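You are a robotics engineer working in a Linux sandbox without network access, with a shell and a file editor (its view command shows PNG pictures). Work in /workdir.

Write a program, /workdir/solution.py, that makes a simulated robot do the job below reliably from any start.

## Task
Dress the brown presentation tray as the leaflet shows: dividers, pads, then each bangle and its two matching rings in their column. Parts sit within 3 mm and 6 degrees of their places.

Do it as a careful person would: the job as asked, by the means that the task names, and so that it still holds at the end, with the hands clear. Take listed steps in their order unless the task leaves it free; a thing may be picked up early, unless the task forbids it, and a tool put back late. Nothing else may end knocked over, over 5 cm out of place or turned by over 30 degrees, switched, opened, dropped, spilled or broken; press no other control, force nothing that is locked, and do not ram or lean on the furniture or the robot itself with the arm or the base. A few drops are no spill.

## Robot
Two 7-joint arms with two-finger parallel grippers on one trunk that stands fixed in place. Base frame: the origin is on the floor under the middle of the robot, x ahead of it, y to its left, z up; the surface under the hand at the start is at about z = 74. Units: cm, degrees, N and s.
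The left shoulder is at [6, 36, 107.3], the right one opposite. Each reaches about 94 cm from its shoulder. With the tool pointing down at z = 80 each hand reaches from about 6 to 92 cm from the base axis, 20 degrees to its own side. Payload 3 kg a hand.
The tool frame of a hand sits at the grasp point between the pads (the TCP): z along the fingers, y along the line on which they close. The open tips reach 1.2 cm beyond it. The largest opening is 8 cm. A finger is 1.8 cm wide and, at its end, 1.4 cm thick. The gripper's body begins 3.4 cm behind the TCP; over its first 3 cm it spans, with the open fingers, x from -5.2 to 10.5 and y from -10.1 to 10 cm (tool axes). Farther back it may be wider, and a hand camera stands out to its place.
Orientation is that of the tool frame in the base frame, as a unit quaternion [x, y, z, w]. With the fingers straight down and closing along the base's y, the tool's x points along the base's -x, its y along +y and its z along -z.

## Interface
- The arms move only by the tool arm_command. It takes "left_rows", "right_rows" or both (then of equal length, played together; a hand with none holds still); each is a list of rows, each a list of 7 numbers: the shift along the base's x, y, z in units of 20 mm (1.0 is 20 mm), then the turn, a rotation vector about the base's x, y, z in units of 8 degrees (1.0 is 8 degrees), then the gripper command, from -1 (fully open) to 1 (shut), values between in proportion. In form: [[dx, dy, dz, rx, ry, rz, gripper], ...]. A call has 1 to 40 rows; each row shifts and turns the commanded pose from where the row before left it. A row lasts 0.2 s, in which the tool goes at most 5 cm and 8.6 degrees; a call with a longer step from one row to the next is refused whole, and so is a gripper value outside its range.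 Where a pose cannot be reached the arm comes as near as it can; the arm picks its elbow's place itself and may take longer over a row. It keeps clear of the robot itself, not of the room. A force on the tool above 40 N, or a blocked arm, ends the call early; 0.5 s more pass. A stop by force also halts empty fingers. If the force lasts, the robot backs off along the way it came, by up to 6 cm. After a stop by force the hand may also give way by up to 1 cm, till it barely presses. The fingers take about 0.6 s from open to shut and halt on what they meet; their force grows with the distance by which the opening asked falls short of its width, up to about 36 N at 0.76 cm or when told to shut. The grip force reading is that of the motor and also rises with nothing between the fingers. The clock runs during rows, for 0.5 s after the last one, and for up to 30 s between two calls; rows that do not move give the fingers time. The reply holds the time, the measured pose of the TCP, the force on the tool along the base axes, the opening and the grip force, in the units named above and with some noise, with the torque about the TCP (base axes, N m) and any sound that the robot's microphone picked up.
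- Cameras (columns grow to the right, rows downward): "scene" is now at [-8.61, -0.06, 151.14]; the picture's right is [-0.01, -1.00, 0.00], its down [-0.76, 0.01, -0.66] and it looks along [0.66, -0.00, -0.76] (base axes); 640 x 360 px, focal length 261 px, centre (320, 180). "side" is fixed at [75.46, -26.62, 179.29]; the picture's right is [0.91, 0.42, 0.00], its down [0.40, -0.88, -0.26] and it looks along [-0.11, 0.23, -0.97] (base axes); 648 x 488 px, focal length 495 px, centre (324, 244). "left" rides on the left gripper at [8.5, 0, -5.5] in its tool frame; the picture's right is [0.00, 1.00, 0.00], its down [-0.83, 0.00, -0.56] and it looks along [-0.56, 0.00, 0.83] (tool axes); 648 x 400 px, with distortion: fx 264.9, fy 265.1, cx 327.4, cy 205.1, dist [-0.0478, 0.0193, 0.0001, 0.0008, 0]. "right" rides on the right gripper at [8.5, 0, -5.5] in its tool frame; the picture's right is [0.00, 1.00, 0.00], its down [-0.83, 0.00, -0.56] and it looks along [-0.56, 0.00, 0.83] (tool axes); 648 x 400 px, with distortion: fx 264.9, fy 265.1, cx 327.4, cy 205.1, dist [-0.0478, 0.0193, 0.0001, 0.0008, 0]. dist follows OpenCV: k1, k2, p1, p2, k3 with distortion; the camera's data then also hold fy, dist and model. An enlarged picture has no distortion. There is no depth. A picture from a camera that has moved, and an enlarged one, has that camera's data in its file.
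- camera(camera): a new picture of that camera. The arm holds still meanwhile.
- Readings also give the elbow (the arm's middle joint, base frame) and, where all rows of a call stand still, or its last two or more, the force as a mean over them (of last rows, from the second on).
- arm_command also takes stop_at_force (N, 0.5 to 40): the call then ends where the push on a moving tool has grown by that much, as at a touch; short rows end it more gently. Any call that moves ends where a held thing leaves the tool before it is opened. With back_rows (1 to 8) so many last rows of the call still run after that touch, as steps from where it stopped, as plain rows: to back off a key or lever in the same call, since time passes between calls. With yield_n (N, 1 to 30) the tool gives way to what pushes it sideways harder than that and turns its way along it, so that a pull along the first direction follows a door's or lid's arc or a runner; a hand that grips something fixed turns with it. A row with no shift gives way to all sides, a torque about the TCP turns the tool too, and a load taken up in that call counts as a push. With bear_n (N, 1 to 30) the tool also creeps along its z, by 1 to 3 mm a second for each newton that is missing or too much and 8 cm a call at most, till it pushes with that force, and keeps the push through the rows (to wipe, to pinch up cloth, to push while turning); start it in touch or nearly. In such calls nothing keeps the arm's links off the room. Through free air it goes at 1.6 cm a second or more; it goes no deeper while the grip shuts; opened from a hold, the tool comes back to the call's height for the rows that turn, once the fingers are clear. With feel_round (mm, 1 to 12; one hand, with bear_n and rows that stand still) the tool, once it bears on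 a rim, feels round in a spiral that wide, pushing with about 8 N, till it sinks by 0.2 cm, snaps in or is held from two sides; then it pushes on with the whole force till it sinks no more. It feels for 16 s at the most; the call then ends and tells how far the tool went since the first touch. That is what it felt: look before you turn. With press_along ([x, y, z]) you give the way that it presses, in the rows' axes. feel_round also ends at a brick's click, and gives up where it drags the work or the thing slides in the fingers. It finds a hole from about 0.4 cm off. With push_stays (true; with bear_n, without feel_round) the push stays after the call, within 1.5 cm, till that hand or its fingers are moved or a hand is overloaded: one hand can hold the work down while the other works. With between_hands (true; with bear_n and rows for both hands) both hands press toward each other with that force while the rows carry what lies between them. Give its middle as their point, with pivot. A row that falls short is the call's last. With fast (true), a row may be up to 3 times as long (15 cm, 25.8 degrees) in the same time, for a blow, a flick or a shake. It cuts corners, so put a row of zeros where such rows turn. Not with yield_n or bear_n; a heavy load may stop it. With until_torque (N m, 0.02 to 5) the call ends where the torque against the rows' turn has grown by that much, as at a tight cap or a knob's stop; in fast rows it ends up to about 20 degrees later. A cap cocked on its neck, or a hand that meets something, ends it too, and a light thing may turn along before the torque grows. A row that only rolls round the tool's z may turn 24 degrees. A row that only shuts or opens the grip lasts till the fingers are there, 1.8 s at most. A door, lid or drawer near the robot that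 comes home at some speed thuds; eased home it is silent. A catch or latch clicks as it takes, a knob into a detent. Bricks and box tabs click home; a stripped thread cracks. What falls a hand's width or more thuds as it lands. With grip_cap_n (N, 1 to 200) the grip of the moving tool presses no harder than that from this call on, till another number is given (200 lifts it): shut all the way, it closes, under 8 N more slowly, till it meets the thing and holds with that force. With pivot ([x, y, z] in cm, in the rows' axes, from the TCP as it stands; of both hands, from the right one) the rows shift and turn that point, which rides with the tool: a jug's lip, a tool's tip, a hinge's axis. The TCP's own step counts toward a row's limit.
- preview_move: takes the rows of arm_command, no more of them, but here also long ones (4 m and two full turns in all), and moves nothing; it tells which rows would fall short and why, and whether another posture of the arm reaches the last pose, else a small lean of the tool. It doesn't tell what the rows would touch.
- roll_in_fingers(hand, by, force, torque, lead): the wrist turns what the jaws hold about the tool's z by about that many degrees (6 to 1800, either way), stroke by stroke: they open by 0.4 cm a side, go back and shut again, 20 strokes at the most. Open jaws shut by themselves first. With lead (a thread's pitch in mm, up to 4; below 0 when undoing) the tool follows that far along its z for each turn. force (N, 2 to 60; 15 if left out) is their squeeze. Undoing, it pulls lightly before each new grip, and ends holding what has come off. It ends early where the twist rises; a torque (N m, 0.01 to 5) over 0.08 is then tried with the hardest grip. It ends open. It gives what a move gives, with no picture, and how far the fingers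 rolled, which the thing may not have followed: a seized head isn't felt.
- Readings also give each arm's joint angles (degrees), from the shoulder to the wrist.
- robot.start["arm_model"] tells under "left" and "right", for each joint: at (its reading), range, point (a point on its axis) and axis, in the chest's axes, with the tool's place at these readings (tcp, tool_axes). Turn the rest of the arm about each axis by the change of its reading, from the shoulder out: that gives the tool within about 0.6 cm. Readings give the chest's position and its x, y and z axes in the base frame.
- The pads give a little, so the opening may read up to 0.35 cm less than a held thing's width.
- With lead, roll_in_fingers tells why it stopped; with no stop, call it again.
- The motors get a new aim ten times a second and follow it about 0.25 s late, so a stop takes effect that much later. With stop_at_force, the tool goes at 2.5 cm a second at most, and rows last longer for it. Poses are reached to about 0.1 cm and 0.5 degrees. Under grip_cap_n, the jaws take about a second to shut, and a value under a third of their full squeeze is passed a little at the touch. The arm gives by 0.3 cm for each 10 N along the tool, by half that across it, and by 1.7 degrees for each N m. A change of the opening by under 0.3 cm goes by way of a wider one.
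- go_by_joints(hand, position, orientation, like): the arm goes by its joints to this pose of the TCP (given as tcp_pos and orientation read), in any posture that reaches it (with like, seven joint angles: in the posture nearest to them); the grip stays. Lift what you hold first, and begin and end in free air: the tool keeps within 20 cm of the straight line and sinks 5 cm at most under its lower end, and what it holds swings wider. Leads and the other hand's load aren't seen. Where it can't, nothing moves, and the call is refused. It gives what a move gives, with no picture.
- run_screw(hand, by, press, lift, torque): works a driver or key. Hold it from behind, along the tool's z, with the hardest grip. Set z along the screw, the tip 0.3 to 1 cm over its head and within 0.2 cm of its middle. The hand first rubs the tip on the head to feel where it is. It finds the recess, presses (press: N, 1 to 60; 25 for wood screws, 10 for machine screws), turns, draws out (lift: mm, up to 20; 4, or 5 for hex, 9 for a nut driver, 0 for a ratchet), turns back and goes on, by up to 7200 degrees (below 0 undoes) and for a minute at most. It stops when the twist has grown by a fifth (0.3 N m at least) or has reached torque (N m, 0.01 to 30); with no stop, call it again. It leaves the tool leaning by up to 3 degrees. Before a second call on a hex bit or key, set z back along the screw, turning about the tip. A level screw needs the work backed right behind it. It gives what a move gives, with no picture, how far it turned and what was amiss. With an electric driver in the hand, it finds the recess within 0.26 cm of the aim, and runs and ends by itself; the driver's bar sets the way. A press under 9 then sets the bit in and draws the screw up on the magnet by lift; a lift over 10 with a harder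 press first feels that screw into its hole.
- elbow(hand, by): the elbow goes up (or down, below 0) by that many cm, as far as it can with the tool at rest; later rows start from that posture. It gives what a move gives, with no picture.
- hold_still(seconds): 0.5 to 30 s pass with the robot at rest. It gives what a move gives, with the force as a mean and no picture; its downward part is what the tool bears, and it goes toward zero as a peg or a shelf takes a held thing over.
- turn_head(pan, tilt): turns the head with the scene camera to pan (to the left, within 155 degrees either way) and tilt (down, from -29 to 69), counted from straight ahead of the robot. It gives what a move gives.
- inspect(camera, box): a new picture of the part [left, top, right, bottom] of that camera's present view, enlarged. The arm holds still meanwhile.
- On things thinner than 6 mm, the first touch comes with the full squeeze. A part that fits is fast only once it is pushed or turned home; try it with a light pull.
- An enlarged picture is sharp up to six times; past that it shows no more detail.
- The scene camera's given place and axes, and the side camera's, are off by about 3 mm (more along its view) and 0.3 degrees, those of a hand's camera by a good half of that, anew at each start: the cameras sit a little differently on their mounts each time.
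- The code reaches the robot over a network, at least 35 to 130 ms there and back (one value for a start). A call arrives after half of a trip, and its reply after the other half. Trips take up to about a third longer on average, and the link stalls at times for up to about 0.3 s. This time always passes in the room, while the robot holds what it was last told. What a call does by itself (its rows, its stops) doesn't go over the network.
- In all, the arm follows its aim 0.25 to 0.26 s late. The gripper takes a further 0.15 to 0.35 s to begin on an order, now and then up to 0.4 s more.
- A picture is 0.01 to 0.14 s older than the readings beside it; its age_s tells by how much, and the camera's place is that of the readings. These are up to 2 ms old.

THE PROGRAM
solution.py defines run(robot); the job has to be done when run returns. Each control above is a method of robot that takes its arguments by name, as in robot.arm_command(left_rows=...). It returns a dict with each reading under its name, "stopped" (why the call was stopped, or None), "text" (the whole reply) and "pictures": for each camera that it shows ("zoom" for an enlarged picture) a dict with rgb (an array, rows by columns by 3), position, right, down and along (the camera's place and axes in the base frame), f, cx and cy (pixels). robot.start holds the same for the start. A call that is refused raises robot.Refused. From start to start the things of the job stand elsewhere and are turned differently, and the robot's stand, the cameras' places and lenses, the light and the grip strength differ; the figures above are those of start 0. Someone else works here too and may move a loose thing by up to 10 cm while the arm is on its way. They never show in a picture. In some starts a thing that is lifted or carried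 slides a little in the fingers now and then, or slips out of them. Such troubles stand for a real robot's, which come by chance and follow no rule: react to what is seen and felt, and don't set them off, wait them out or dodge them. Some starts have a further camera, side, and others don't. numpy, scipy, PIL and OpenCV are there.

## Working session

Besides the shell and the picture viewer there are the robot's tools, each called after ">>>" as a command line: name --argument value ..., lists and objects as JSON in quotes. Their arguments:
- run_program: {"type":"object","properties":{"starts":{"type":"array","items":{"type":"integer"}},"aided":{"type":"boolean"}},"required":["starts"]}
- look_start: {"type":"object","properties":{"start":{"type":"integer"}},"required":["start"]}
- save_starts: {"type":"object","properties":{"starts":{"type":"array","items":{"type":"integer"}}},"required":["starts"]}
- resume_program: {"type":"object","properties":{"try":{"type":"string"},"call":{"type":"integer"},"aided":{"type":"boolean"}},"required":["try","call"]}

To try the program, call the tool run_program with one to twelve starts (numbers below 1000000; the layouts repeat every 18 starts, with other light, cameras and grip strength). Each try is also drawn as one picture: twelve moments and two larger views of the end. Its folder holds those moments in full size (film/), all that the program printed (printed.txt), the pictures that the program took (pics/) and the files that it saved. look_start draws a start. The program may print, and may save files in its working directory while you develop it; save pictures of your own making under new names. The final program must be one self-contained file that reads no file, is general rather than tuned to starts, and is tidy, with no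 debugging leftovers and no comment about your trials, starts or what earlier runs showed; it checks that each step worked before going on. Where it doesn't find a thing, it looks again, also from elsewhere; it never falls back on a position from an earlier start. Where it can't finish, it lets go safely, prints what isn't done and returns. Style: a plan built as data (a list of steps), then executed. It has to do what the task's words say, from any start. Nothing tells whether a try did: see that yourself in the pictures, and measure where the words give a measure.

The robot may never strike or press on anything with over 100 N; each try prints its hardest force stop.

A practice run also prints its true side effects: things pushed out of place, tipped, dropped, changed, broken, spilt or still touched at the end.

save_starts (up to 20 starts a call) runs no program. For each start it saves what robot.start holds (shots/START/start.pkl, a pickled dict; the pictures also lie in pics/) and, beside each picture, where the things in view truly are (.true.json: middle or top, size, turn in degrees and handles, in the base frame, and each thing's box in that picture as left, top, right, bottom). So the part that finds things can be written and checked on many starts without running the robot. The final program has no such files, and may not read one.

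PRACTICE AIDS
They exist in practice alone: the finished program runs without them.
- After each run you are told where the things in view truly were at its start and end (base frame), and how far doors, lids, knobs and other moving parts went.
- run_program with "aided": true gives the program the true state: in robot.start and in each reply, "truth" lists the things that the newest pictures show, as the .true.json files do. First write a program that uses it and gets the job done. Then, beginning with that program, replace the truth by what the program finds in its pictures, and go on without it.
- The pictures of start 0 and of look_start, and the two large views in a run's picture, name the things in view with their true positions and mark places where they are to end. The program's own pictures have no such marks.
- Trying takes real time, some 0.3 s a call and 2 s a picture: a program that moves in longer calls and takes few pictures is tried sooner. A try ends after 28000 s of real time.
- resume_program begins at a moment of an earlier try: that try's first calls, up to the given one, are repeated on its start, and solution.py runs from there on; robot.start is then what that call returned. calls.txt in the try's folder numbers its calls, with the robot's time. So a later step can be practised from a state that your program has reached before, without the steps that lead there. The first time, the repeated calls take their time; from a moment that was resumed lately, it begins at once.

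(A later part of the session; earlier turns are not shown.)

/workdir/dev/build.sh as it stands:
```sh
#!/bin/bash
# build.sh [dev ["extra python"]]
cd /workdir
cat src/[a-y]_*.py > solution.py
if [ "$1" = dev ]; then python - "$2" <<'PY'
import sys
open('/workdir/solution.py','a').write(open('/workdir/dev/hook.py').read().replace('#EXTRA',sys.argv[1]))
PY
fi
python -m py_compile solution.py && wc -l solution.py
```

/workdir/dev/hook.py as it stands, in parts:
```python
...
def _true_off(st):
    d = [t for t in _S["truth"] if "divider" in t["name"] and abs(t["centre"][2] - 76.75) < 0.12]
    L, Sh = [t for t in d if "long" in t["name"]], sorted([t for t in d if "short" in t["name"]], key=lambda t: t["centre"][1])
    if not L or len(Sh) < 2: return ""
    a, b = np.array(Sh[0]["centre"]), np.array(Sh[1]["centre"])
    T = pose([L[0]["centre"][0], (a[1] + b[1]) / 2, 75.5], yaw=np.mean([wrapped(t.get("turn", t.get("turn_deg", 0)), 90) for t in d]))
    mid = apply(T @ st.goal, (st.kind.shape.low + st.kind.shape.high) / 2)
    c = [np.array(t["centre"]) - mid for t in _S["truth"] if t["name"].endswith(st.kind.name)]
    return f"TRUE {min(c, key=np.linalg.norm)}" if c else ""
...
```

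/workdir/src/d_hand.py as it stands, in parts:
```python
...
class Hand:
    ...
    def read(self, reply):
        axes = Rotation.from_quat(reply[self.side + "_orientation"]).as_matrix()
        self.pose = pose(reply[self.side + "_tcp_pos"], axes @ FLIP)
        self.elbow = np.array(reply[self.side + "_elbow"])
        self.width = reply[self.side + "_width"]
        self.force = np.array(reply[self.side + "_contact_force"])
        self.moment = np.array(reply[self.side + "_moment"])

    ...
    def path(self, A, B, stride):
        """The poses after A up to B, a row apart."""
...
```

```bash
cd /workdir && cat src/d_hand.py src/e_bench.py
```

```text
# ------------------------------------------------------------------ the hands
# A hand's pose has its origin at the TCP, z back along the fingers, y along the line on which they
# close and x away from the camera.

FLIP = np.diag([-1.0, 1.0, -1.0])
UP = np.array([0.0, 0.0, 1.0])
CAMERA, SIGHT = np.array([-8.5, 0.0, 5.5]), np.array([0.56, 0.0, -0.83])
TIPS, WIDEST, FULL_STRETCH = 1.2, 8.0, 71.2
BODY = [Box((-2.6, 2.6), (-10.2, 10.2), (3.5, 12)), Box((-11, -2), (-1.6, 1.6), (5, 10.5)),
        Box((2, 5.4), (-4, 4), (4.5, 8.5)), Box((-7.5, 7.5), (-7.5, 7.5), (11, 26))]


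class Trouble(Exception):
    """Something didn't go as planned."""


def finger(opening, side):
    pieces = ((0.0, 1.45, (-TIPS, 0.8)), (0.4, 2.05, (0.8, 2.1)), (0.0, 2.65, (2.1, 3.5)))
    return [Box((-0.9, 0.9), (side * (opening / 2 + a), side * (opening / 2 + b)), z) for a, b, z in pieces]


def corners_of(boxes, margin=0.0):
    return np.vstack([grid(*zip(box.low - margin, box.high + margin)) for box in boxes])


class Hand:
    def __init__(self, robot, side):
        self.robot, self.side, self.sign = robot, side, 1 if side == "left" else -1
        self.shoulder = np.array(robot.start["chest position"]) + [6, 36 * self.sign, 0]
        self.home = pose(self.shoulder + [34, 6 * self.sign, 3])
        self.white = white_of(robot.start["pictures"][side])
        self.mount = np.zeros(6)
        self.read(robot.start)
        self.aim, self.opening = self.pose, min(self.width, WIDEST)

    def read(self, reply):
        axes = Rotation.from_quat(reply[self.side + "_orientation"]).as_matrix()
        self.pose = pose(reply[self.side + "_tcp_pos"], axes @ FLIP)
        self.elbow = np.array(reply[self.side + "_elbow"])
        self.width = reply[self.side + "_width"]
        self.force = np.array(reply[self.side + "_contact_force"])
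        self.moment = np.array(reply[self.side + "_moment"])

    @property
    def place(self):
        return self.pose[:3, 3]

    # What the arm can do.

    def bearing(self, point):
        return float(np.degrees(np.arctan2(point[1] - self.shoulder[1], point[0] - self.shoulder[0])))

    def twist(self, H):
        """The last joint's angle from the middle of its range."""
        return wrapped(yaw_of(H) - self.bearing(H[:3, 3]) + 45 * self.sign)

    def heading(self, H):
        """The yaw, counted the way that the last joint has to turn."""
        return self.twist(H) + self.bearing(H[:3, 3]) - 45 * self.sign

    def stretch(self, H):
        """The distance from the shoulder to the wrist."""
        flange = H[:3, 3] + 20.7 * H[:3, 2] - self.shoulder
        along = flange @ H[:3, 2]
        return float(np.hypot(along, np.linalg.norm(flange - along * H[:3, 2]) - 8.8))

    def reaches(self, H):
        return 22 < self.stretch(H) < FULL_STRETCH and abs(self.twist(H)) < 145

    def path(self, A, B, stride):
        """The poses after A up to B, a row apart."""
        yaws = np.array([self.heading(A), self.heading(B)])
        tilts = np.array([turn_vector(H[:3, :3] @ turn([0, 0, -yaw])) for H, yaw in zip((A, B), yaws)])
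        angle = np.hypot(np.ptp(yaws), np.linalg.norm(tilts[1] - tilts[0]))
        count = int(max(np.linalg.norm(B[:3, 3] - A[:3, 3]) / stride, angle / 7.5)) + 1
        shares = [np.array([1 - k / count, k / count]) for k in range(1, count + 1)]
        return [pose(s @ [A[:3, 3], B[:3, 3]], turn(s @ tilts) @ turn([0, 0, s @ yaws])) for s in shares]

    def rows(self, poses):
        grip = float(np.clip(1 - 2 * self.opening / WIDEST, -1, 1))
        return [[*map(float, (B[:3, 3] - A[:3, 3]) / 2), *map(float, turn_vector(B[:3, :3] @ A[:3, :3].T) / 8), grip]
                for A, B in zip(poses, poses[1:])]

    def can_follow(self, targets):
        poses = [self.aim]
        for target in targets:
            poses += self.path(poses[-1], target, 100)[::-8][::-1]
        try:
            reply = self.robot.preview_move(**{self.side + "_rows": self.rows(poses)})
        except self.robot.Refused:
            return True
        return "fall short" not in reply["text"]

    # Moves.

    def play(self, poses, **options):
        """Runs the poses as rows, and keeps track of the pose that the arm is aiming at. Tells what stopped it."""
        reply = self.robot.arm_command(**{self.side + "_rows": self.rows([self.aim] + poses)}, **options)
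        self.read(reply)
        start, self.aim = self.aim, poses[-1]
        error = difference(self.aim, self.pose)
        if reply["stopped"] or "bear_n" in options or not within(error, 0.7, 3):
            self.aim = self.pose
        elif np.linalg.norm(self.aim[:3, 3] - start[:3, 3]) > 1 and np.linalg.norm(self.force) < 2.5:
            self.aim = nudged(self.aim, 0.3 * error)
        return reply["stopped"]

    def go(self, *targets, stride=3.5, rest=0):
        """Moves through free air."""
        for waypoints in (targets, targets[-1:]):
            poses = []
            for target in waypoints:
                poses += self.path(poses[-1] if poses else self.aim, target, stride)
            poses += poses[-1:] * rest
            for first in range(0, len(poses), 40):
                stopped = self.play(poses[first:first + 40])
                if stopped:
                    raise Trouble(stopped.split(";")[0])
            error = difference(targets[-1], self.pose)
            if within(error, 0.7, 3):
                return
            if not within(error, 3, 12):
                break
        raise Trouble(f"the {self.side} arm fell short")

    def steady(self, target):
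        """Works the small error of a move out, as far as the joints' friction lets it."""
        for _ in range(5):
            error = (target[:3, 3] - self.place) * [1, 1, 0]
            if np.linalg.norm(error) < 0.06:
                return
            self.play([shifted(self.aim, 0.6 * error)] * 2)

    def feel(self, target, force=4.0):
        """Moves slowly to the target, or till it touches something. Tells whether it did."""
        start = self.aim
        stride = max(0.25, np.linalg.norm(target[:3, 3] - start[:3, 3]) / 30)
        stopped = self.play(self.path(start, target, stride)[:39] + [target], stop_at_force=force)
        if stopped:
            way = target[:3, 3] - start[:3, 3]
            share = np.clip((self.place - start[:3, 3]) @ way / (way @ way + 1e-9), 0, 1)
            on_line = nudged(start, share * difference(start, target))
            if np.linalg.norm(on_line[:3, 3] - self.place) < 0.4:
                self.aim = on_line
        return bool(stopped)

    def grip(self, opening, **options):
        self.opening = opening
        self.play([self.aim], **options)

    def raise_elbow(self):
        """Undoes the elbow's drift to one side, where it would block the head's view."""
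        sideways = unit(np.cross(UP, self.place - self.shoulder))
        if abs((self.elbow - self.shoulder) @ sideways) > 8:
            self.read(self.robot.elbow(hand=self.side, by=20))
            self.aim = self.pose

    def look(self):
        """A picture from the hand's camera, with the fingers masked."""
        view = View(self.robot.camera(camera=self.side)["pictures"][self.side], self.mount, self.white)
        for side in (-1, 1):
            view.cover(apply(self.pose, corners_of(finger(self.width, side), 0.1)))
        return view


# ------------------------------------------------------------------ what is known about the bench

WORK_AREA = ((-34, 28), (-48, 54))      # where things are looked for, in the tray's axes
HAND_ROOM = (47, 60)                    # to either side of the tray: where hands prefer to stay, and have to


class Bench:
    def __init__(self, robot, plan):
        self.robot, self.plan = robot, plan
        self.white, self.mount = white_of(robot.start["pictures"]["scene"]), np.zeros(6)
        self.tray = self.mat = self.leaflet = self.overview = None
        self.floor = TABLE_Z + MAT_THICKNESS + FLOOR
        self.loose, self.placed = [], {}
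        self.mirages = []               # sightings that a closer look didn't bear out

    def things(self, but=None):
        everything = [self.tray, self.mat, self.leaflet, *self.placed.values(), *self.loose]
        return [thing for thing in everything if thing and thing is not but]

    def blockers(self, but=None):
        return [thing for thing in self.things(but) if thing is not self.mat]

    @property
    def table(self):
        return self.floor - FLOOR - MAT_THICKNESS

    def places(self, xs, ys, step, lift=0.0):
        """A grid in the tray's axes, laid on the table, the mat and the tray's floor."""
        points = apply(self.tray.pose, grid(span(*xs, step), span(*ys, step), [-FLOOR / 2]))
        in_tray = self.tray.holds(points)
        points[:, 2] = self.table + MAT_THICKNESS / 2
        on_mat = self.mat.holds(points) if self.mat else 0.5
        points[:, 2] = self.table + MAT_THICKNESS * on_mat + FLOOR * in_tray + lift
        return points

    def places_near(self, point, radius, step, lift):
        x, y, _ = apply(inverse(self.tray.pose), point)
        return self.places((x - radius, x + radius), (y - radius, y + radius), step, lift)

    # The scene camera.

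    def zoom(self, points):
        overview = self.overview
        pixels = overview.project(points)
        low = np.clip(pixels.min(0) - 3, 0, [overview.width - 24, overview.height - 24])
        high = np.clip(pixels.max(0) + 3, low + 24, [overview.width, overview.height])
        reply = self.robot.inspect(camera="scene", box=[int(v) for v in (*low, *high)])
        return View(reply["pictures"]["zoom"], self.mount, self.white)

    def find_tray(self):
        """Looks for the tray, turning the head if need be."""
        self.mount = np.zeros(6)
        turns = [turn([0, 0, angle]) for angle in range(-45, 46, 3)]
        for head in (None, (0, 50), (25, 45), (-25, 45)):
            if head:
                self.robot.turn_head(pan=head[0], tilt=head[1])
            self.overview = View(self.robot.camera(camera="scene")["pictures"]["scene"], self.mount, self.white)
            places = grid(span(35, 95, 0.6), span(-35, 35, 0.6), [self.floor])
            for _, rough in search(TRAY.shape, self.overview, turns, places, 0.6, best=3, apart=4):
                view = self.zoom(apply(rough, TRAY.shape.corners * [1.8, 1.5, 1]))
                near = rough[:3, 3] + grid(span(-3, 3, 0.2), span(-3, 3, 0.2), [0])
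                close = [turn([0, 0, yaw_of(rough) + angle]) for angle in range(-4, 5, 2)]
                for _, T in search(TRAY.shape, view, close, near, 0.2):
                    fit = refine(TRAY.shape, T, [view], (0.4, 0.4, 0.02, 0.05, 0.05, 1.5), self.placed.values())
                    if fit.quality > 0.45:
                        self.tray = Thing(TRAY, fit.pose)
                        return self.find_furniture(self.overview)
        raise Trouble("the tray isn't to be seen")

    def find_furniture(self, view):
        """The mat and the leaflet, which the hands have to keep clear of."""
        def best(kind, turns, xs, doubt):
            places = apply(self.tray.pose, grid(span(*xs, 0.5), span(-16, 16, 0.5), [-FLOOR - MAT_THICKNESS]))
            for _, T in search(kind.shape, view, [self.tray.pose[:3, :3] @ axes for axes in turns], places, 0.5):
                fit = refine(kind.shape, T, [view], doubt)
                return Thing(kind, fit.pose) if fit.quality > CREDIBLE else None

        self.mat = best(MAT, [np.eye(3)], (-8, 6), (0.5, 0.5, 0.05, 0.05, 0.05, 0.5))
        leans = [turn([0, 0, yaw]) @ turn([0, lean, 0]) for yaw in range(-12, 13, 3) for lean in range(17, 36, 3)]
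        self.leaflet = best(LEAFLET, leans, (9, 32), (0.7, 0.5, 0.05, 0.3, 2, 2))

    def correct(self, tray):
        """Moves what the scene camera has found, and its mount, to agree with a closer look at the tray."""
        shift = pose(tray[:3, 3] - self.tray.place)
        self.overview.pose = shift @ self.overview.pose
        self.mount = difference(self.overview.given, self.overview.pose)
        for thing in self.things(self.tray):
            thing.pose = shift @ thing.pose
        self.tray.pose, self.floor = tray, tray[2, 3]

    def follow_tray(self, views):
        """Measures the tray anew, since it slides on the mat; what is in it goes along."""
        level = pose([*self.tray.place[:2], self.floor], yaw=yaw_of(self.tray.pose))
        for wider in (1, 3):
            doubt = (0.25 * wider, 0.25 * wider, 0.1, 0.1, 0.1, 0.6 * wider)
            fit = refine(TRAY.shape, level, views, doubt, self.blockers(self.tray))
            if fit.quality > 0.55 and fit.seen > 0.15:
                motion = fit.pose @ inverse(self.tray.pose)
                for thing in (self.tray, *self.placed.values()):
                    thing.pose = motion @ thing.pose
                return

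    def tray_view(self, hand):
        """An enlarged picture of the tray and what is over it, made to agree with the last measure of the tray."""
        view = self.zoom(apply(self.tray.pose, grid((-9, 11), (-15, 15), (0, 6))))
        for box in BODY + finger(hand.width, -1) + finger(hand.width, 1):
            view.cover(apply(hand.pose, corners_of([box], 0.1)))
        fit = refine(TRAY.shape, self.tray.pose, [view], (0.2, 0.2, 0.02, 0.05, 0.05, 0.3), self.blockers(self.tray))
        if fit.quality > CREDIBLE:
            view.pose = self.tray.pose @ inverse(fit.pose) @ view.pose
        return view

    def survey(self, kinds, look, near, any_way=False):
        """Goes over the work area, from near on, till no thing of these kinds is missing.

        look gives a picture of some points, or None.
        """
        found = []
        xs, ys = (np.linspace(*limits, count + 1) for limits, count in zip(WORK_AREA, (2, 3)))
        tiles = list(itertools.product(zip(xs, xs[1:]), zip(ys, ys[1:])))
        tiles.sort(key=lambda tile: np.linalg.norm(apply(self.tray.pose, [*np.mean(tile, 1), 0]) - near))
        for x, y in tiles:
            wanted = [kind for kind in kinds if any(self.missing(kind, colour) > 0 for colour in kind.colours)]
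            view = wanted and look(apply(self.tray.pose, grid(x + np.array([-5, 8]), y + np.array([-9, 9]), [-1.5])))
            for kind in wanted if view else ():
                step = 0.25 if kind is RING else 0.4
                places = self.places(x, y, step, kind.rest + (0.7 if kind is RING or any_way else 0))
                found += spot(kind, view, places, step, self.blockers(), 9 if kind is RING else 5, any_way, 0.25 + any_way)
            self.take_in([thing for thing in found if thing.quality > 0.55])
        self.take_in([thing for thing in found if not any(clash(thing, mirage) for mirage in self.mirages)])

    def take_in(self, found):
        """Keeps the best sightings that are still wanted and leave room for each other."""
        for thing in sorted(found, key=lambda thing: -thing.quality):
            if self.missing(thing.kind, thing.colour) > 0 and not any(clash(thing, other) for other in self.loose):
                self.loose.append(thing)

    def matching(self, kind, colour):
        return [thing for thing in self.loose if thing.kind is kind and thing.colour == colour]

    def missing(self, kind, colour):
        wanted = [step for step in self.plan if step.kind is kind and step.colour == colour and step.name not in self.placed]
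        return len(wanted) - len(self.matching(kind, colour))

    # Room for a hand.

    def points_near(self, point, but=None, radius=19.0):
        points = np.vstack([thing.points for thing in self.things(but)])
        distance = np.linalg.norm(points[:, :2] - point[:2], axis=1)
        return points[(distance < 9) | ((distance < radius) & (points[:, 2] > point[2] + 0.5))]

    def crowding(self, H, opening, points):
        """How far a hand at H comes into the room that it should leave to the things and the table."""
        boxes = finger(opening, -1) + finger(opening, 1) + BODY
        margins = np.array([0.2] * 6 + [0.8, 1.5, 1.0, 1.5])
        low, high = np.array([box.low for box in boxes]), np.array([box.high for box in boxes])
        local = apply(inverse(H), points)[:, None]
        gaps = np.maximum(low - local, local - high).max(2).min(0, initial=9.0)
        corners = apply(H, np.where(grid(*[[0, 1]] * 3)[:, None], high, low))
        gaps = np.minimum(gaps, corners[..., 2].min(0) - self.table)
        aside = np.abs(apply(inverse(self.tray.pose), corners)[..., 1]).max()
        return np.maximum(margins - gaps, 0).sum() + 0.02 * max(aside - HAND_ROOM[0], 0) + max(aside - HAND_ROOM[1], 0)
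```

```bash
cd /workdir && cat src/f_planner.py
```

```text
# ------------------------------------------------------------------ how to take a thing and put it down

# frame: the hand in the thing's axes; taking: the same, with a roll that the thing follows when gripped;
# width: of what is between the fingers; wide, slack: the opening before gripping and after letting go
Grasp = namedtuple("Grasp", "frame taking width wide slack cost")
Move = namedtuple("Move", "cost hand grasp pick put")

# Each hold: the middle of the contact, the hand's yaw and how far the tips reach below the contact.
HOLDS = {LONG.name: ([((0, 0, 1.7), 0, 0.8)], 0.3, 1.9, 1.3),
         SHORT.name: ([((-2.0, 0, 1.7), 0, 0.8)], 0.3, 1.9, 1.3),
         BANGLE_PAD.name: ([((0, 0, 2.3), 45, 0.6)], 5.0, 7.0, 5.45),
         RING_PAD.name: ([((0, PEG_OFFSET, 2.3), yaw, 0.8) for yaw in (90, -90)], 1.5, 3.6, 2.4),
         BANGLE.name: ([((0, 0, 0), 0, 0.45)], 6.6, 8.0, 7.3),
         RING.name: ([((0, 0, 0), 0, 0.5)], 2.42, 3.6, 3.1)}

# How far over its place a thing is let go, because the fingers find no room lower down.
DROP = {BANGLE.name: 1.2, RING.name: 0.15}


def grasps(kind):
    holds, width, wide, slack = HOLDS[kind.name]
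    rolls = (0, -4, 4, -8, 8) if kind in DIVIDERS else (0,)
    for (contact, yaw, depth), lean, roll in itertools.product(holds, (0, -8, 8, -16, 16, -24, 24, -32, 32), rolls):
        at, fingers = pose(contact, yaw=yaw), pose(axes=turn([0, lean, 0])) @ pose([0, 0, TIPS - depth])
        cost = abs(lean) * (0.2 if kind is BANGLE_PAD else 0.1) + 0.6 * abs(roll)
        yield Grasp(at @ fingers, at @ pose(axes=turn([roll, 0, 0])) @ fingers, width, wide, slack, cost)


class Planner:
    def __init__(self, bench, hands):
        self.bench, self.hands = bench, hands
        self.blocked = []

    def pose_cost(self, hand, H, opening, points):
        if not hand.reaches(H):
            return np.inf
        failed = sum(np.linalg.norm(H[:3, 3] - B[:3, 3]) < 2.5 and abs(wrapped(yaw_of(H) - yaw_of(B), 180)) < 25
                     for B in self.blocked)
        return (10 * self.bench.crowding(H, opening, points) + 3 * failed + 0.3 * max(hand.stretch(H) - 68, 0)
                + (hand.twist(H) / 150) ** 4 + 0.01 * abs(H[1, 3] - hand.shoulder[1]))

    def moves(self, thing, goal):
        """The ways to bring the thing to the goal in one go, best first."""
        kind = thing.kind
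        release = shifted(goal, UP * DROP.get(kind.name, 0))
        here, there = (self.bench.points_near(T[:3, 3], thing) for T in (thing.pose, goal))
        moves = []
        for grasp, hand in itertools.product(sorted(grasps(kind), key=lambda grasp: grasp.cost), self.hands):
            if len(moves) > 3 and grasp.cost > sorted(move.cost for move in moves)[3]:
                break
            picks = [(self.pose_cost(hand, T @ grasp.taking, grasp.wide, here), T @ grasp.taking) for T in copies(kind, thing.pose)]
            if min(cost for cost, _ in picks) == np.inf:
                continue
            puts = [(self.pose_cost(hand, T @ grasp.frame, grasp.slack, there), T @ grasp.frame) for T in copies(kind, release)]
            for (a, pick), (b, put) in itertools.product(picks, puts):
                if a + b < np.inf:
                    turning = abs(hand.heading(pick) - hand.heading(put)) + abs(hand.heading(pick) - hand.heading(hand.aim)) / 2
                    moves.append(Move(grasp.cost + a + b + 0.003 * turning, hand, grasp, pick, put))
        return sorted(moves, key=lambda move: move.cost)

    def free_spots(self, thing):
        """Level places with room all round, near the tray's front."""
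        bench, spots = self.bench, []
        others = np.vstack([other.points for other in bench.things(thing) if other is not bench.mat])
        size = np.linalg.norm(thing.kind.shape.high[:2])
        for place in bench.places((-30, -12), (-18, 18), 3, thing.kind.rest):
            level = np.ptp(bench.places_near(place, size + 1.5, 1, 0)[:, 2]) < 0.3
            if level and np.linalg.norm(others[:, :2] - place[:2], axis=1).min() > size + 3.5:
                spots.append(pose(place, bench.tray.pose[:3, :3]))
        return sorted(spots, key=lambda T: np.linalg.norm(T[:3, 3] - bench.tray.place))

    def first_leg(self, thing, goal):
        """The best moves, and their end: the goal, or a free spot from which the thing is better taken there."""
        direct = self.moves(thing, goal)
        if thing.kind in DIVIDERS or (direct and direct[0].grasp.cost < 2):
            return direct, goal
        for spot in self.free_spots(thing)[:1]:
            start, first = thing.pose, self.moves(thing, spot)
            thing.pose = spot
            second = self.moves(thing, goal)
            thing.pose = start
            if first and second and (not direct or first[0].cost + second[0].cost + 1 < direct[0].cost):
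                return first, spot
        return direct, goal

    def viewpoint(self, hand, target, distance, yaw=0.0, least_lean=0):
        """A free pose from which the hand's camera looks at the target, or None."""
        bearing = hand.bearing(target)
        points = self.bench.points_near(target, radius=35)
        for lean, extra in itertools.product(range(least_lean, 50, 8), (0, -30, 30)):
            axes = turn([0, 0, bearing]) @ turn([0, -lean, 0]) @ turn([0, 0, yaw + extra])
            H = pose(target - axes @ (CAMERA + distance * SIGHT), axes)
            if hand.reaches(H) and self.bench.crowding(H, WIDEST, points) < 0.3:
                return H
        return None

    def route(self, hand, target, height, carried=None):
        """Waypoints to the target: up to the height, across, round the leaflet if need be, and down."""
        start, end = (shifted(H, UP * max(height - H[2, 3], 0)) for H in (hand.aim, target))
        points = self.bench.leaflet.points if self.bench.leaflet else np.zeros((0, 3))
        back = -12 * self.bench.tray.pose[:3, 0]
        routes = [[start, *before, *after, end] for before in ([], [shifted(start, back)]) for after in ([], [shifted(end, back)])]

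        def cost(route):
            poses = [H for A, B in zip(route, route[1:]) for H in hand.path(A, B, 3)]
            return (max(self.bench.crowding(H, hand.opening, points) for H in poses) + 0.1 * len(route)
                    + max(max(hand.stretch(H) for H in poses) - FULL_STRETCH, 0))

        waypoints = [hand.aim] + min(routes, key=cost) + [target]
        return [B for A, B in zip(waypoints, waypoints[1:]) if not np.allclose(A, B, atol=0.02)] or [target]
```

```bash
cd /workdir && cat src/g_job.py
```

```text
# ------------------------------------------------------------------ the plan

# goal: the part's pose in the tray's axes; needs: the steps that have to be done before
Step = namedtuple("Step", "name kind colour goal needs")


def make_plan():
    """The leaflet's steps. Each column has a bangle in one row and its two rings in the other."""
    columns = [("left", PITCH, "red", PITCH / 2), ("middle", 0.0, "yellow", -PITCH / 2), ("right", -PITCH, "green", PITCH / 2)]
    sides = [("left", 1), ("right", -1)]
    plan = [Step("long divider", LONG, "pink", pose(yaw=90), [])]
    plan += [Step(f"{side} short divider", SHORT, "pink", pose([0, s * PITCH / 2, 0]), ["long divider"]) for side, s in sides]
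    dividers = [step.name for step in plan]
    plan += [Step(f"{name} bangle pad", BANGLE_PAD, "cream", pose([x, y, 0]), dividers) for name, y, _, x in columns]
    plan += [Step(f"{name} ring pad", RING_PAD, "cream", pose([-x, y, 0]), dividers) for name, y, _, x in columns]
    plan += [Step(f"{colour} bangle", BANGLE, colour, pose([x, y, PAD_HEIGHT + BANGLE.rest]), [f"{name} bangle pad"])
             for name, y, colour, x in columns]
    plan += [Step(f"{side} {colour} ring", RING, colour, pose([-x, y + s * PEG_OFFSET, PAD_HEIGHT + RING.rest]), [f"{name} ring pad"])
             for name, y, colour, x in columns for side, s in sides]
    return plan


# ------------------------------------------------------------------ doing it

ATTEMPTS = 5
CARRY_HEIGHT = 5.5                      # of the lowest point of a load, over the tray's floor
TOLERANCE = (0.25, 4.0)                 # cm and degrees

# Over its place: the height of a thing's origin where it first can touch something.
ENTRY = {LONG.name: RIM, SHORT.name: RIM, BANGLE_PAD.name: DIVIDER_HEIGHT, RING_PAD.name: DIVIDER_HEIGHT,
         BANGLE.name: 2.2, RING.name: 3.0}


class Job:
    def __init__(self, robot, plan):
        self.hands = [Hand(robot, "left"), Hand(robot, "right")]
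        self.bench = Bench(robot, plan)
        self.planner = Planner(self.bench, self.hands)

    # Getting about.

    def travel(self, hand, target, hang=TIPS + 1.5):
        """Takes the hand to the target, high enough for what hangs below it; the other hand makes way."""
        self.make_way(hand)
        height = self.bench.tray.place[2] + CARRY_HEIGHT + hang
        hand.go(*self.planner.route(hand, target, height), stride=3.5 if hand.opening else 2.5, rest=2)

    def park(self, hand):
        if np.linalg.norm(hand.place - hand.home[:3, 3]) > 2:
            if self.bench.tray:
                hand.go(*self.planner.route(hand, hand.home, self.bench.tray.place[2] + 14))
            else:
                hand.go(shifted(hand.aim, UP * max(hand.home[2, 3] - 10 - hand.place[2], 0)), hand.home)
            hand.raise_elbow()

    def make_way(self, hand=None):
        """Parks the hands, but for this one."""
        for other in self.hands:
            if other is not hand:
                self.park(other)

    def side_view(self, hand, point, yaw):
        """A picture of the point that looks along the yaw, one way or the other."""
        H = self.planner.viewpoint(hand, point, 20, wrapped(yaw - hand.bearing(point), 180))
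        if H is None:
            raise Trouble("no hand can look at it from the side")
        self.travel(hand, H)
        return hand.look()

    def sweep_view(self, points):
        """A picture of these points from the hand on their side, or None."""
        middle = points.mean(0)
        for hand in sorted(self.hands, key=lambda hand: abs(hand.shoulder[1] - middle[1])):
            H = self.planner.viewpoint(hand, middle, 27)
            if H is not None:
                self.travel(hand, H)
                return hand.look()
        return None

    # Finding things.

    def measure_tray(self, hand):
        """Looks at the tray from several sides, which also tells how the hand's camera sits."""
        bench, views = self.bench, []
        hand.opening = WIDEST
        self.make_way(hand)
        for distance, yaw, lean in ((21, 75 * hand.sign, 0), (24, 0, 0), (19, -75 * hand.sign, 0), (19, -110 * hand.sign, 24)):
            H = self.planner.viewpoint(hand, bench.tray.place + RIM * UP, distance, yaw, lean)
            if H is not None and hand.can_follow([H]):
                self.travel(hand, H)
                views.append(hand.look())
        if len(views) < 2:
            raise Trouble(f"the {hand.side} hand can't look at the tray")
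        rough = refine(TRAY.shape, bench.tray.pose, views, (0.8, 0.8, 0.4, 0.1, 0.1, 1.0))
        fit, hand.mount = calibrate(TRAY.shape, pose(rough.pose[:3, 3], yaw=yaw_of(rough.pose)), views)
        if fit.quality < CREDIBLE:
            raise Trouble(f"the {hand.side} hand doesn't see the tray where the head does")
        bench.correct(fit.pose)

    def prepare(self):
        bench = self.bench
        self.make_way()
        bench.find_tray()
        bench.survey(DIVIDERS + PADS + BANDS, bench.zoom, bench.tray.place)
        for hand in self.hands:
            self.measure_tray(hand)

    def sight(self, thing, view):
        """Where the view shows the thing, or None. It may have been moved."""
        bench, kind = self.bench, thing.kind
        blockers = bench.blockers(thing)
        step = 0.2 if kind is RING else 0.3
        close = thing.place + grid(span(-2, 2, step), span(-2, 2, step), [0])
        around = bench.places_near(thing.place, 12, step, kind.rest + 0.3)
        heaped = np.vstack([bench.places_near(thing.place, 7, 1.5 * step, kind.rest + lift) for lift in (0.7, 2.2)])
        for places, count, any_way in ((close, 2, False), (around, 5, False), (heaped, 6, True)):
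            for seen in spot(kind, view, places, step * (1 + 0.5 * any_way), blockers, count, any_way):
                if seen.colour == thing.colour and seen.quality > 0.42:
                    return seen
        return None

    def find(self, step):
        """A loose thing for the step: one that is known, or else one that a new look shows."""
        bench = self.bench
        for look, any_way in ((bench.zoom, False), (self.sweep_view, False), (self.sweep_view, True)):
            if not bench.matching(step.kind, step.colour):
                if look == bench.zoom:
                    self.make_way()
                clues = [thing.place for thing in bench.loose + bench.mirages if thing.kind is step.kind]
                bench.survey((step.kind,), look, clues[-1] if clues else bench.tray.place, any_way)
        things = bench.matching(step.kind, step.colour)
        if not things:
            raise Trouble("it isn't to be seen")
        goal = apply(bench.tray.pose, step.goal[:3, 3])
        return min(things, key=lambda thing: np.linalg.norm(thing.place - goal))

    # Taking a thing.

    def choose(self, thing, goal):
        moves, end = self.planner.first_leg(thing, goal)
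        for move in moves[:8]:
            self.make_way(move.hand)
            if move.hand.can_follow([shifted(move.pick, 8 * UP), move.pick, shifted(move.pick, 6 * UP), shifted(move.put, 6 * UP), move.put]):
                return move, end
        raise Trouble("no hand can bring it there")

    def approach(self, thing, goal):
        """Brings a hand close over the thing, looking on the way. Gives the move and where it ends."""
        for _ in range(5):
            move, end = self.choose(thing, goal)
            hand, kind = move.hand, thing.kind
            hand.opening = WIDEST
            if kind in DIVIDERS:
                far = self.side_view(hand, thing.place, yaw_of(thing.pose) + 90)
            else:
                self.travel(hand, shifted(move.pick, 9 * UP))
                far = hand.look()
            seen = self.sight(thing, far)
            if not seen:
                self.bench.loose.remove(thing)
                self.bench.mirages.append(thing)
                raise Trouble("it isn't where it was")
            change = difference(thing.pose, nearest_copy(kind, seen.pose, thing.pose))
            thing.pose = seen.pose
            if not within(change, 2, 10):
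                continue
            like = move.pick @ inverse(move.grasp.taking)
            hand.opening = move.grasp.wide
            pick = nearest_copy(kind, thing.pose, like) @ move.grasp.taking
            hand.go(*[shifted(pick, 8 * UP)] * (kind in DIVIDERS), shifted(pick, 4 * UP), rest=3)
            near, blockers = hand.look(), self.bench.blockers(thing)
            fit = refine_at_rest(kind.shape, thing.pose, [far, near], (0.3, 0.3, 0.5, 0.5 if kind in DIVIDERS else 3, 3, 2), blockers)
            if refine(kind.shape, fit.pose, [near], (0.05, 0.05, 0.05, 0.5, 0.5, 0.5), blockers).quality > CREDIBLE:
                thing.pose = nearest_copy(kind, fit.pose, like)
                return move._replace(pick=thing.pose @ move.grasp.taking), end
        raise Trouble("it doesn't show clearly")

    def take(self, thing, move):
        hand, grasp = move.hand, move.grasp
        hand.go(shifted(move.pick, 3 * UP))
        if hand.feel(move.pick) and hand.place[2] > move.pick[2, 3] + 0.3:
            self.planner.blocked.append(move.pick)
            raise Trouble("the fingers met something on the way down")
        hand.grip(0)
        if not grasp.width - 0.45 < hand.width < grasp.width + 0.3 or hand.width < 0.12:
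            self.planner.blocked.append(move.pick)
            raise Trouble(f"the fingers closed to {hand.width} cm")

    # Putting it down.

    @staticmethod
    def holds(hand, grasp):
        return max(grasp.width - 0.7, 0.12) < hand.width < grasp.width + 0.3

    def check_hold(self, hand, grasp):
        if not self.holds(hand, grasp):
            raise Trouble("it slipped out of the fingers")

    def measure_hold(self, thing, move, held):
        """Looks at the tray and at the thing in the fingers. Gives the thing's pose in the hand."""
        hand, kind = move.hand, thing.kind
        views = [hand.look()]
        self.check_hold(hand, move.grasp)
        thing.pose = hand.pose @ held
        self.bench.follow_tray(views)
        if kind in DIVIDERS:
            views.append(self.bench.tray_view(hand))
        roll, spin = (0.3, 0.3) if kind in DIVIDERS else (2.5, 1) if kind in BANDS else (0.5, 2)
        fit, slid = (refine(kind.shape, thing.pose, views, (0.15 * k, 0.06, 0.15 * k, roll, 1.5 * k, spin * k ** 0.5), (), inverse(held))
                     for k in (1, 4))
        fit = slid if slid.quality > fit.quality + 0.04 else fit
        if fit.quality > CREDIBLE:
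            thing.pose = nearest_copy(kind, fit.pose, thing.pose)
        return inverse(hand.pose) @ thing.pose

    def press_home(self, hand, grasp, target):
        """Lowers a close-fitting thing into its place, feeling round where it stands on an edge."""
        hand.feel(shifted(target, -0.4 * UP), 5)
        for reach in (2, 2, 3):
            self.check_hold(hand, grasp)
            if hand.place[2] < target[2, 3] + 0.4:
                return True
            hand.play([hand.aim] * 2, bear_n=8, feel_round=reach, press_along=[0, 0, -1])
        return hand.place[2] < target[2, 3] + 0.4

    def lower(self, hand, target, gap):
        """Lowers a thing till it or the fingers touch, which has to be within gap of the target, and eases off."""
        hand.feel(shifted(target, -0.2 * UP), 3)
        if hand.place[2] > target[2, 3] + gap:
            return False
        clear = shifted(target, UP * (hand.place[2] + 0.2 - target[2, 3]))
        hand.go(clear, rest=1)
        hand.steady(clear)
        return True

    def put(self, thing, move, goal, fitted):
        """Carries the thing to the goal (in the tray's axes) and sets it down there, still in the fingers."""
        hand, grasp, kind, bench = move.hand, move.grasp, thing.kind, self.bench
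        held = inverse(grasp.frame)
        like = move.put @ held
        hang = move.put[2, 3] - like[2, 3] + kind.rest
        height = bench.tray.place[2] + CARRY_HEIGHT + hang
        show = move.put
        if kind is SHORT:
            turned = [pose(move.put[:3, 3], move.put[:3, :3] @ turn([0, 0, yaw])) for yaw in (-90, 90)]
            show = min(turned, key=lambda H: abs(hand.heading(H) - hand.heading(hand.aim)))
        for _ in range(3):
            self.travel(hand, shifted(show, UP * (height - show[2, 3])), hang)
            held = self.measure_hold(thing, move, held)
            target = nearest_copy(kind, bench.tray.pose @ goal, like) @ inverse(held)
            entry = shifted(target, UP * ((ENTRY[kind.name] if fitted else 0.5) + 0.5))
            hand.go(shifted(target, UP * max(height - target[2, 3], entry[2, 3] - target[2, 3])), entry, stride=1.5, rest=1)
            if fitted and kind not in BANDS:
                done = self.press_home(hand, grasp, target)
            else:
                done = self.lower(hand, target, 0.7 + DROP.get(kind.name, 0) * fitted)
            self.check_hold(hand, grasp)
            if done:
                thing.pose = hand.pose @ held
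                return
            hand.go(shifted(hand.aim, 2.5 * UP), stride=1.0)
        raise Trouble("it doesn't go into its place")

    def put_back(self, thing, move):
        """Returns a thing that is still in the fingers to where it was taken."""
        hand, kind = move.hand, thing.kind
        self.travel(hand, shifted(move.pick, 4 * UP))
        if kind in DIVIDERS:
            self.press_home(hand, move.grasp, move.pick)
        else:
            hand.feel(move.pick)
        thing.pose = move.pick @ inverse(move.grasp.taking)

    def let_go(self, hand, grasp):
        hand.grip(grasp.slack)
        hand.go(shifted(hand.aim, 3 * UP), stride=1.0)
        hand.opening = WIDEST
        hand.go(shifted(hand.aim, 4 * UP), rest=3)

    def sits_right(self, step, thing, views):
        """Measures a thing that should be in its place: as if it lay there, and as if it might not."""
        goal, shape, blockers = self.bench.tray.pose @ step.goal, step.kind.shape, self.bench.blockers(thing)
        seated = refine(shape, goal, views, (0.2, 0.2, 0.03, 0.2, 0.2, 1.5), blockers)
        free = refine(shape, goal, views, (0.4, 0.4, 0.8, 0.5 if step.kind in DIVIDERS else 5, 5, 3), blockers)
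        fit = free if free.quality > seated.quality + 0.17 else seated
        thing.pose, thing.quality = nearest_copy(step.kind, fit.pose, goal), fit.quality
        return fit.quality > 0.3 and within(difference(goal, thing.pose), *TOLERANCE)

    def in_place(self, step, thing, hand):
        """Checks the thing that the hand has just let go of; if need be, also from the side."""
        views = [hand.look()]
        self.bench.follow_tray(views)
        if step.kind not in DIVIDERS and self.sits_right(step, thing, views):
            return True
        views.append(self.side_view(hand, thing.place, yaw_of(hand.pose) + 90))
        self.bench.follow_tray(views)
        return self.sits_right(step, thing, views)

    def attempt(self, step):
        bench = self.bench
        thing = self.find(step)
        for _ in range(2):
            goal = bench.tray.pose @ step.goal
            move, end = self.approach(thing, goal)
            try:
                self.take(thing, move)
                self.put(thing, move, inverse(bench.tray.pose) @ end, end is goal)
            except Exception:
                if self.holds(move.hand, move.grasp):
                    self.put_back(thing, move)
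                raise
            finally:
                self.let_go(move.hand, move.grasp)
            if end is goal:
                if not self.in_place(step, thing, move.hand):
                    raise Trouble("it doesn't sit right")
                thing.pose = bench.tray.pose @ step.goal
                bench.loose.remove(thing)
                bench.placed[step.name] = thing
                return

    def do(self, step):
        for _ in range(ATTEMPTS):
            if step.name in self.bench.placed or any(name not in self.bench.placed for name in step.needs):
                return
            try:
                self.attempt(step)
            except Trouble as trouble:
                print(f"{step.name}: {trouble}")


def run(robot):
    plan = make_plan()
    job = Job(robot, plan)
    job.prepare()
    for step in plan:
        job.do(step)
    job.make_way()
    undone = [step.name for step in plan if step.name not in job.bench.placed]
    print("Not done: " + ", ".join(undone) if undone else "The tray is dressed.")
```

```bash
cd /workdir && python - <<'E'
import sys; sys.path.insert(0,'dev')
s=open('dev/hook.py').read()
s=s.replace('''t.get("turn", t.get("turn_deg", 0))''','''t.get("yaw", 0)''')
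open('dev/hook.py','w').write(s)
E
dev/build.sh dev 'DEV["troubles"]=5'; nproc
```

```text
1515 solution.py
2
```

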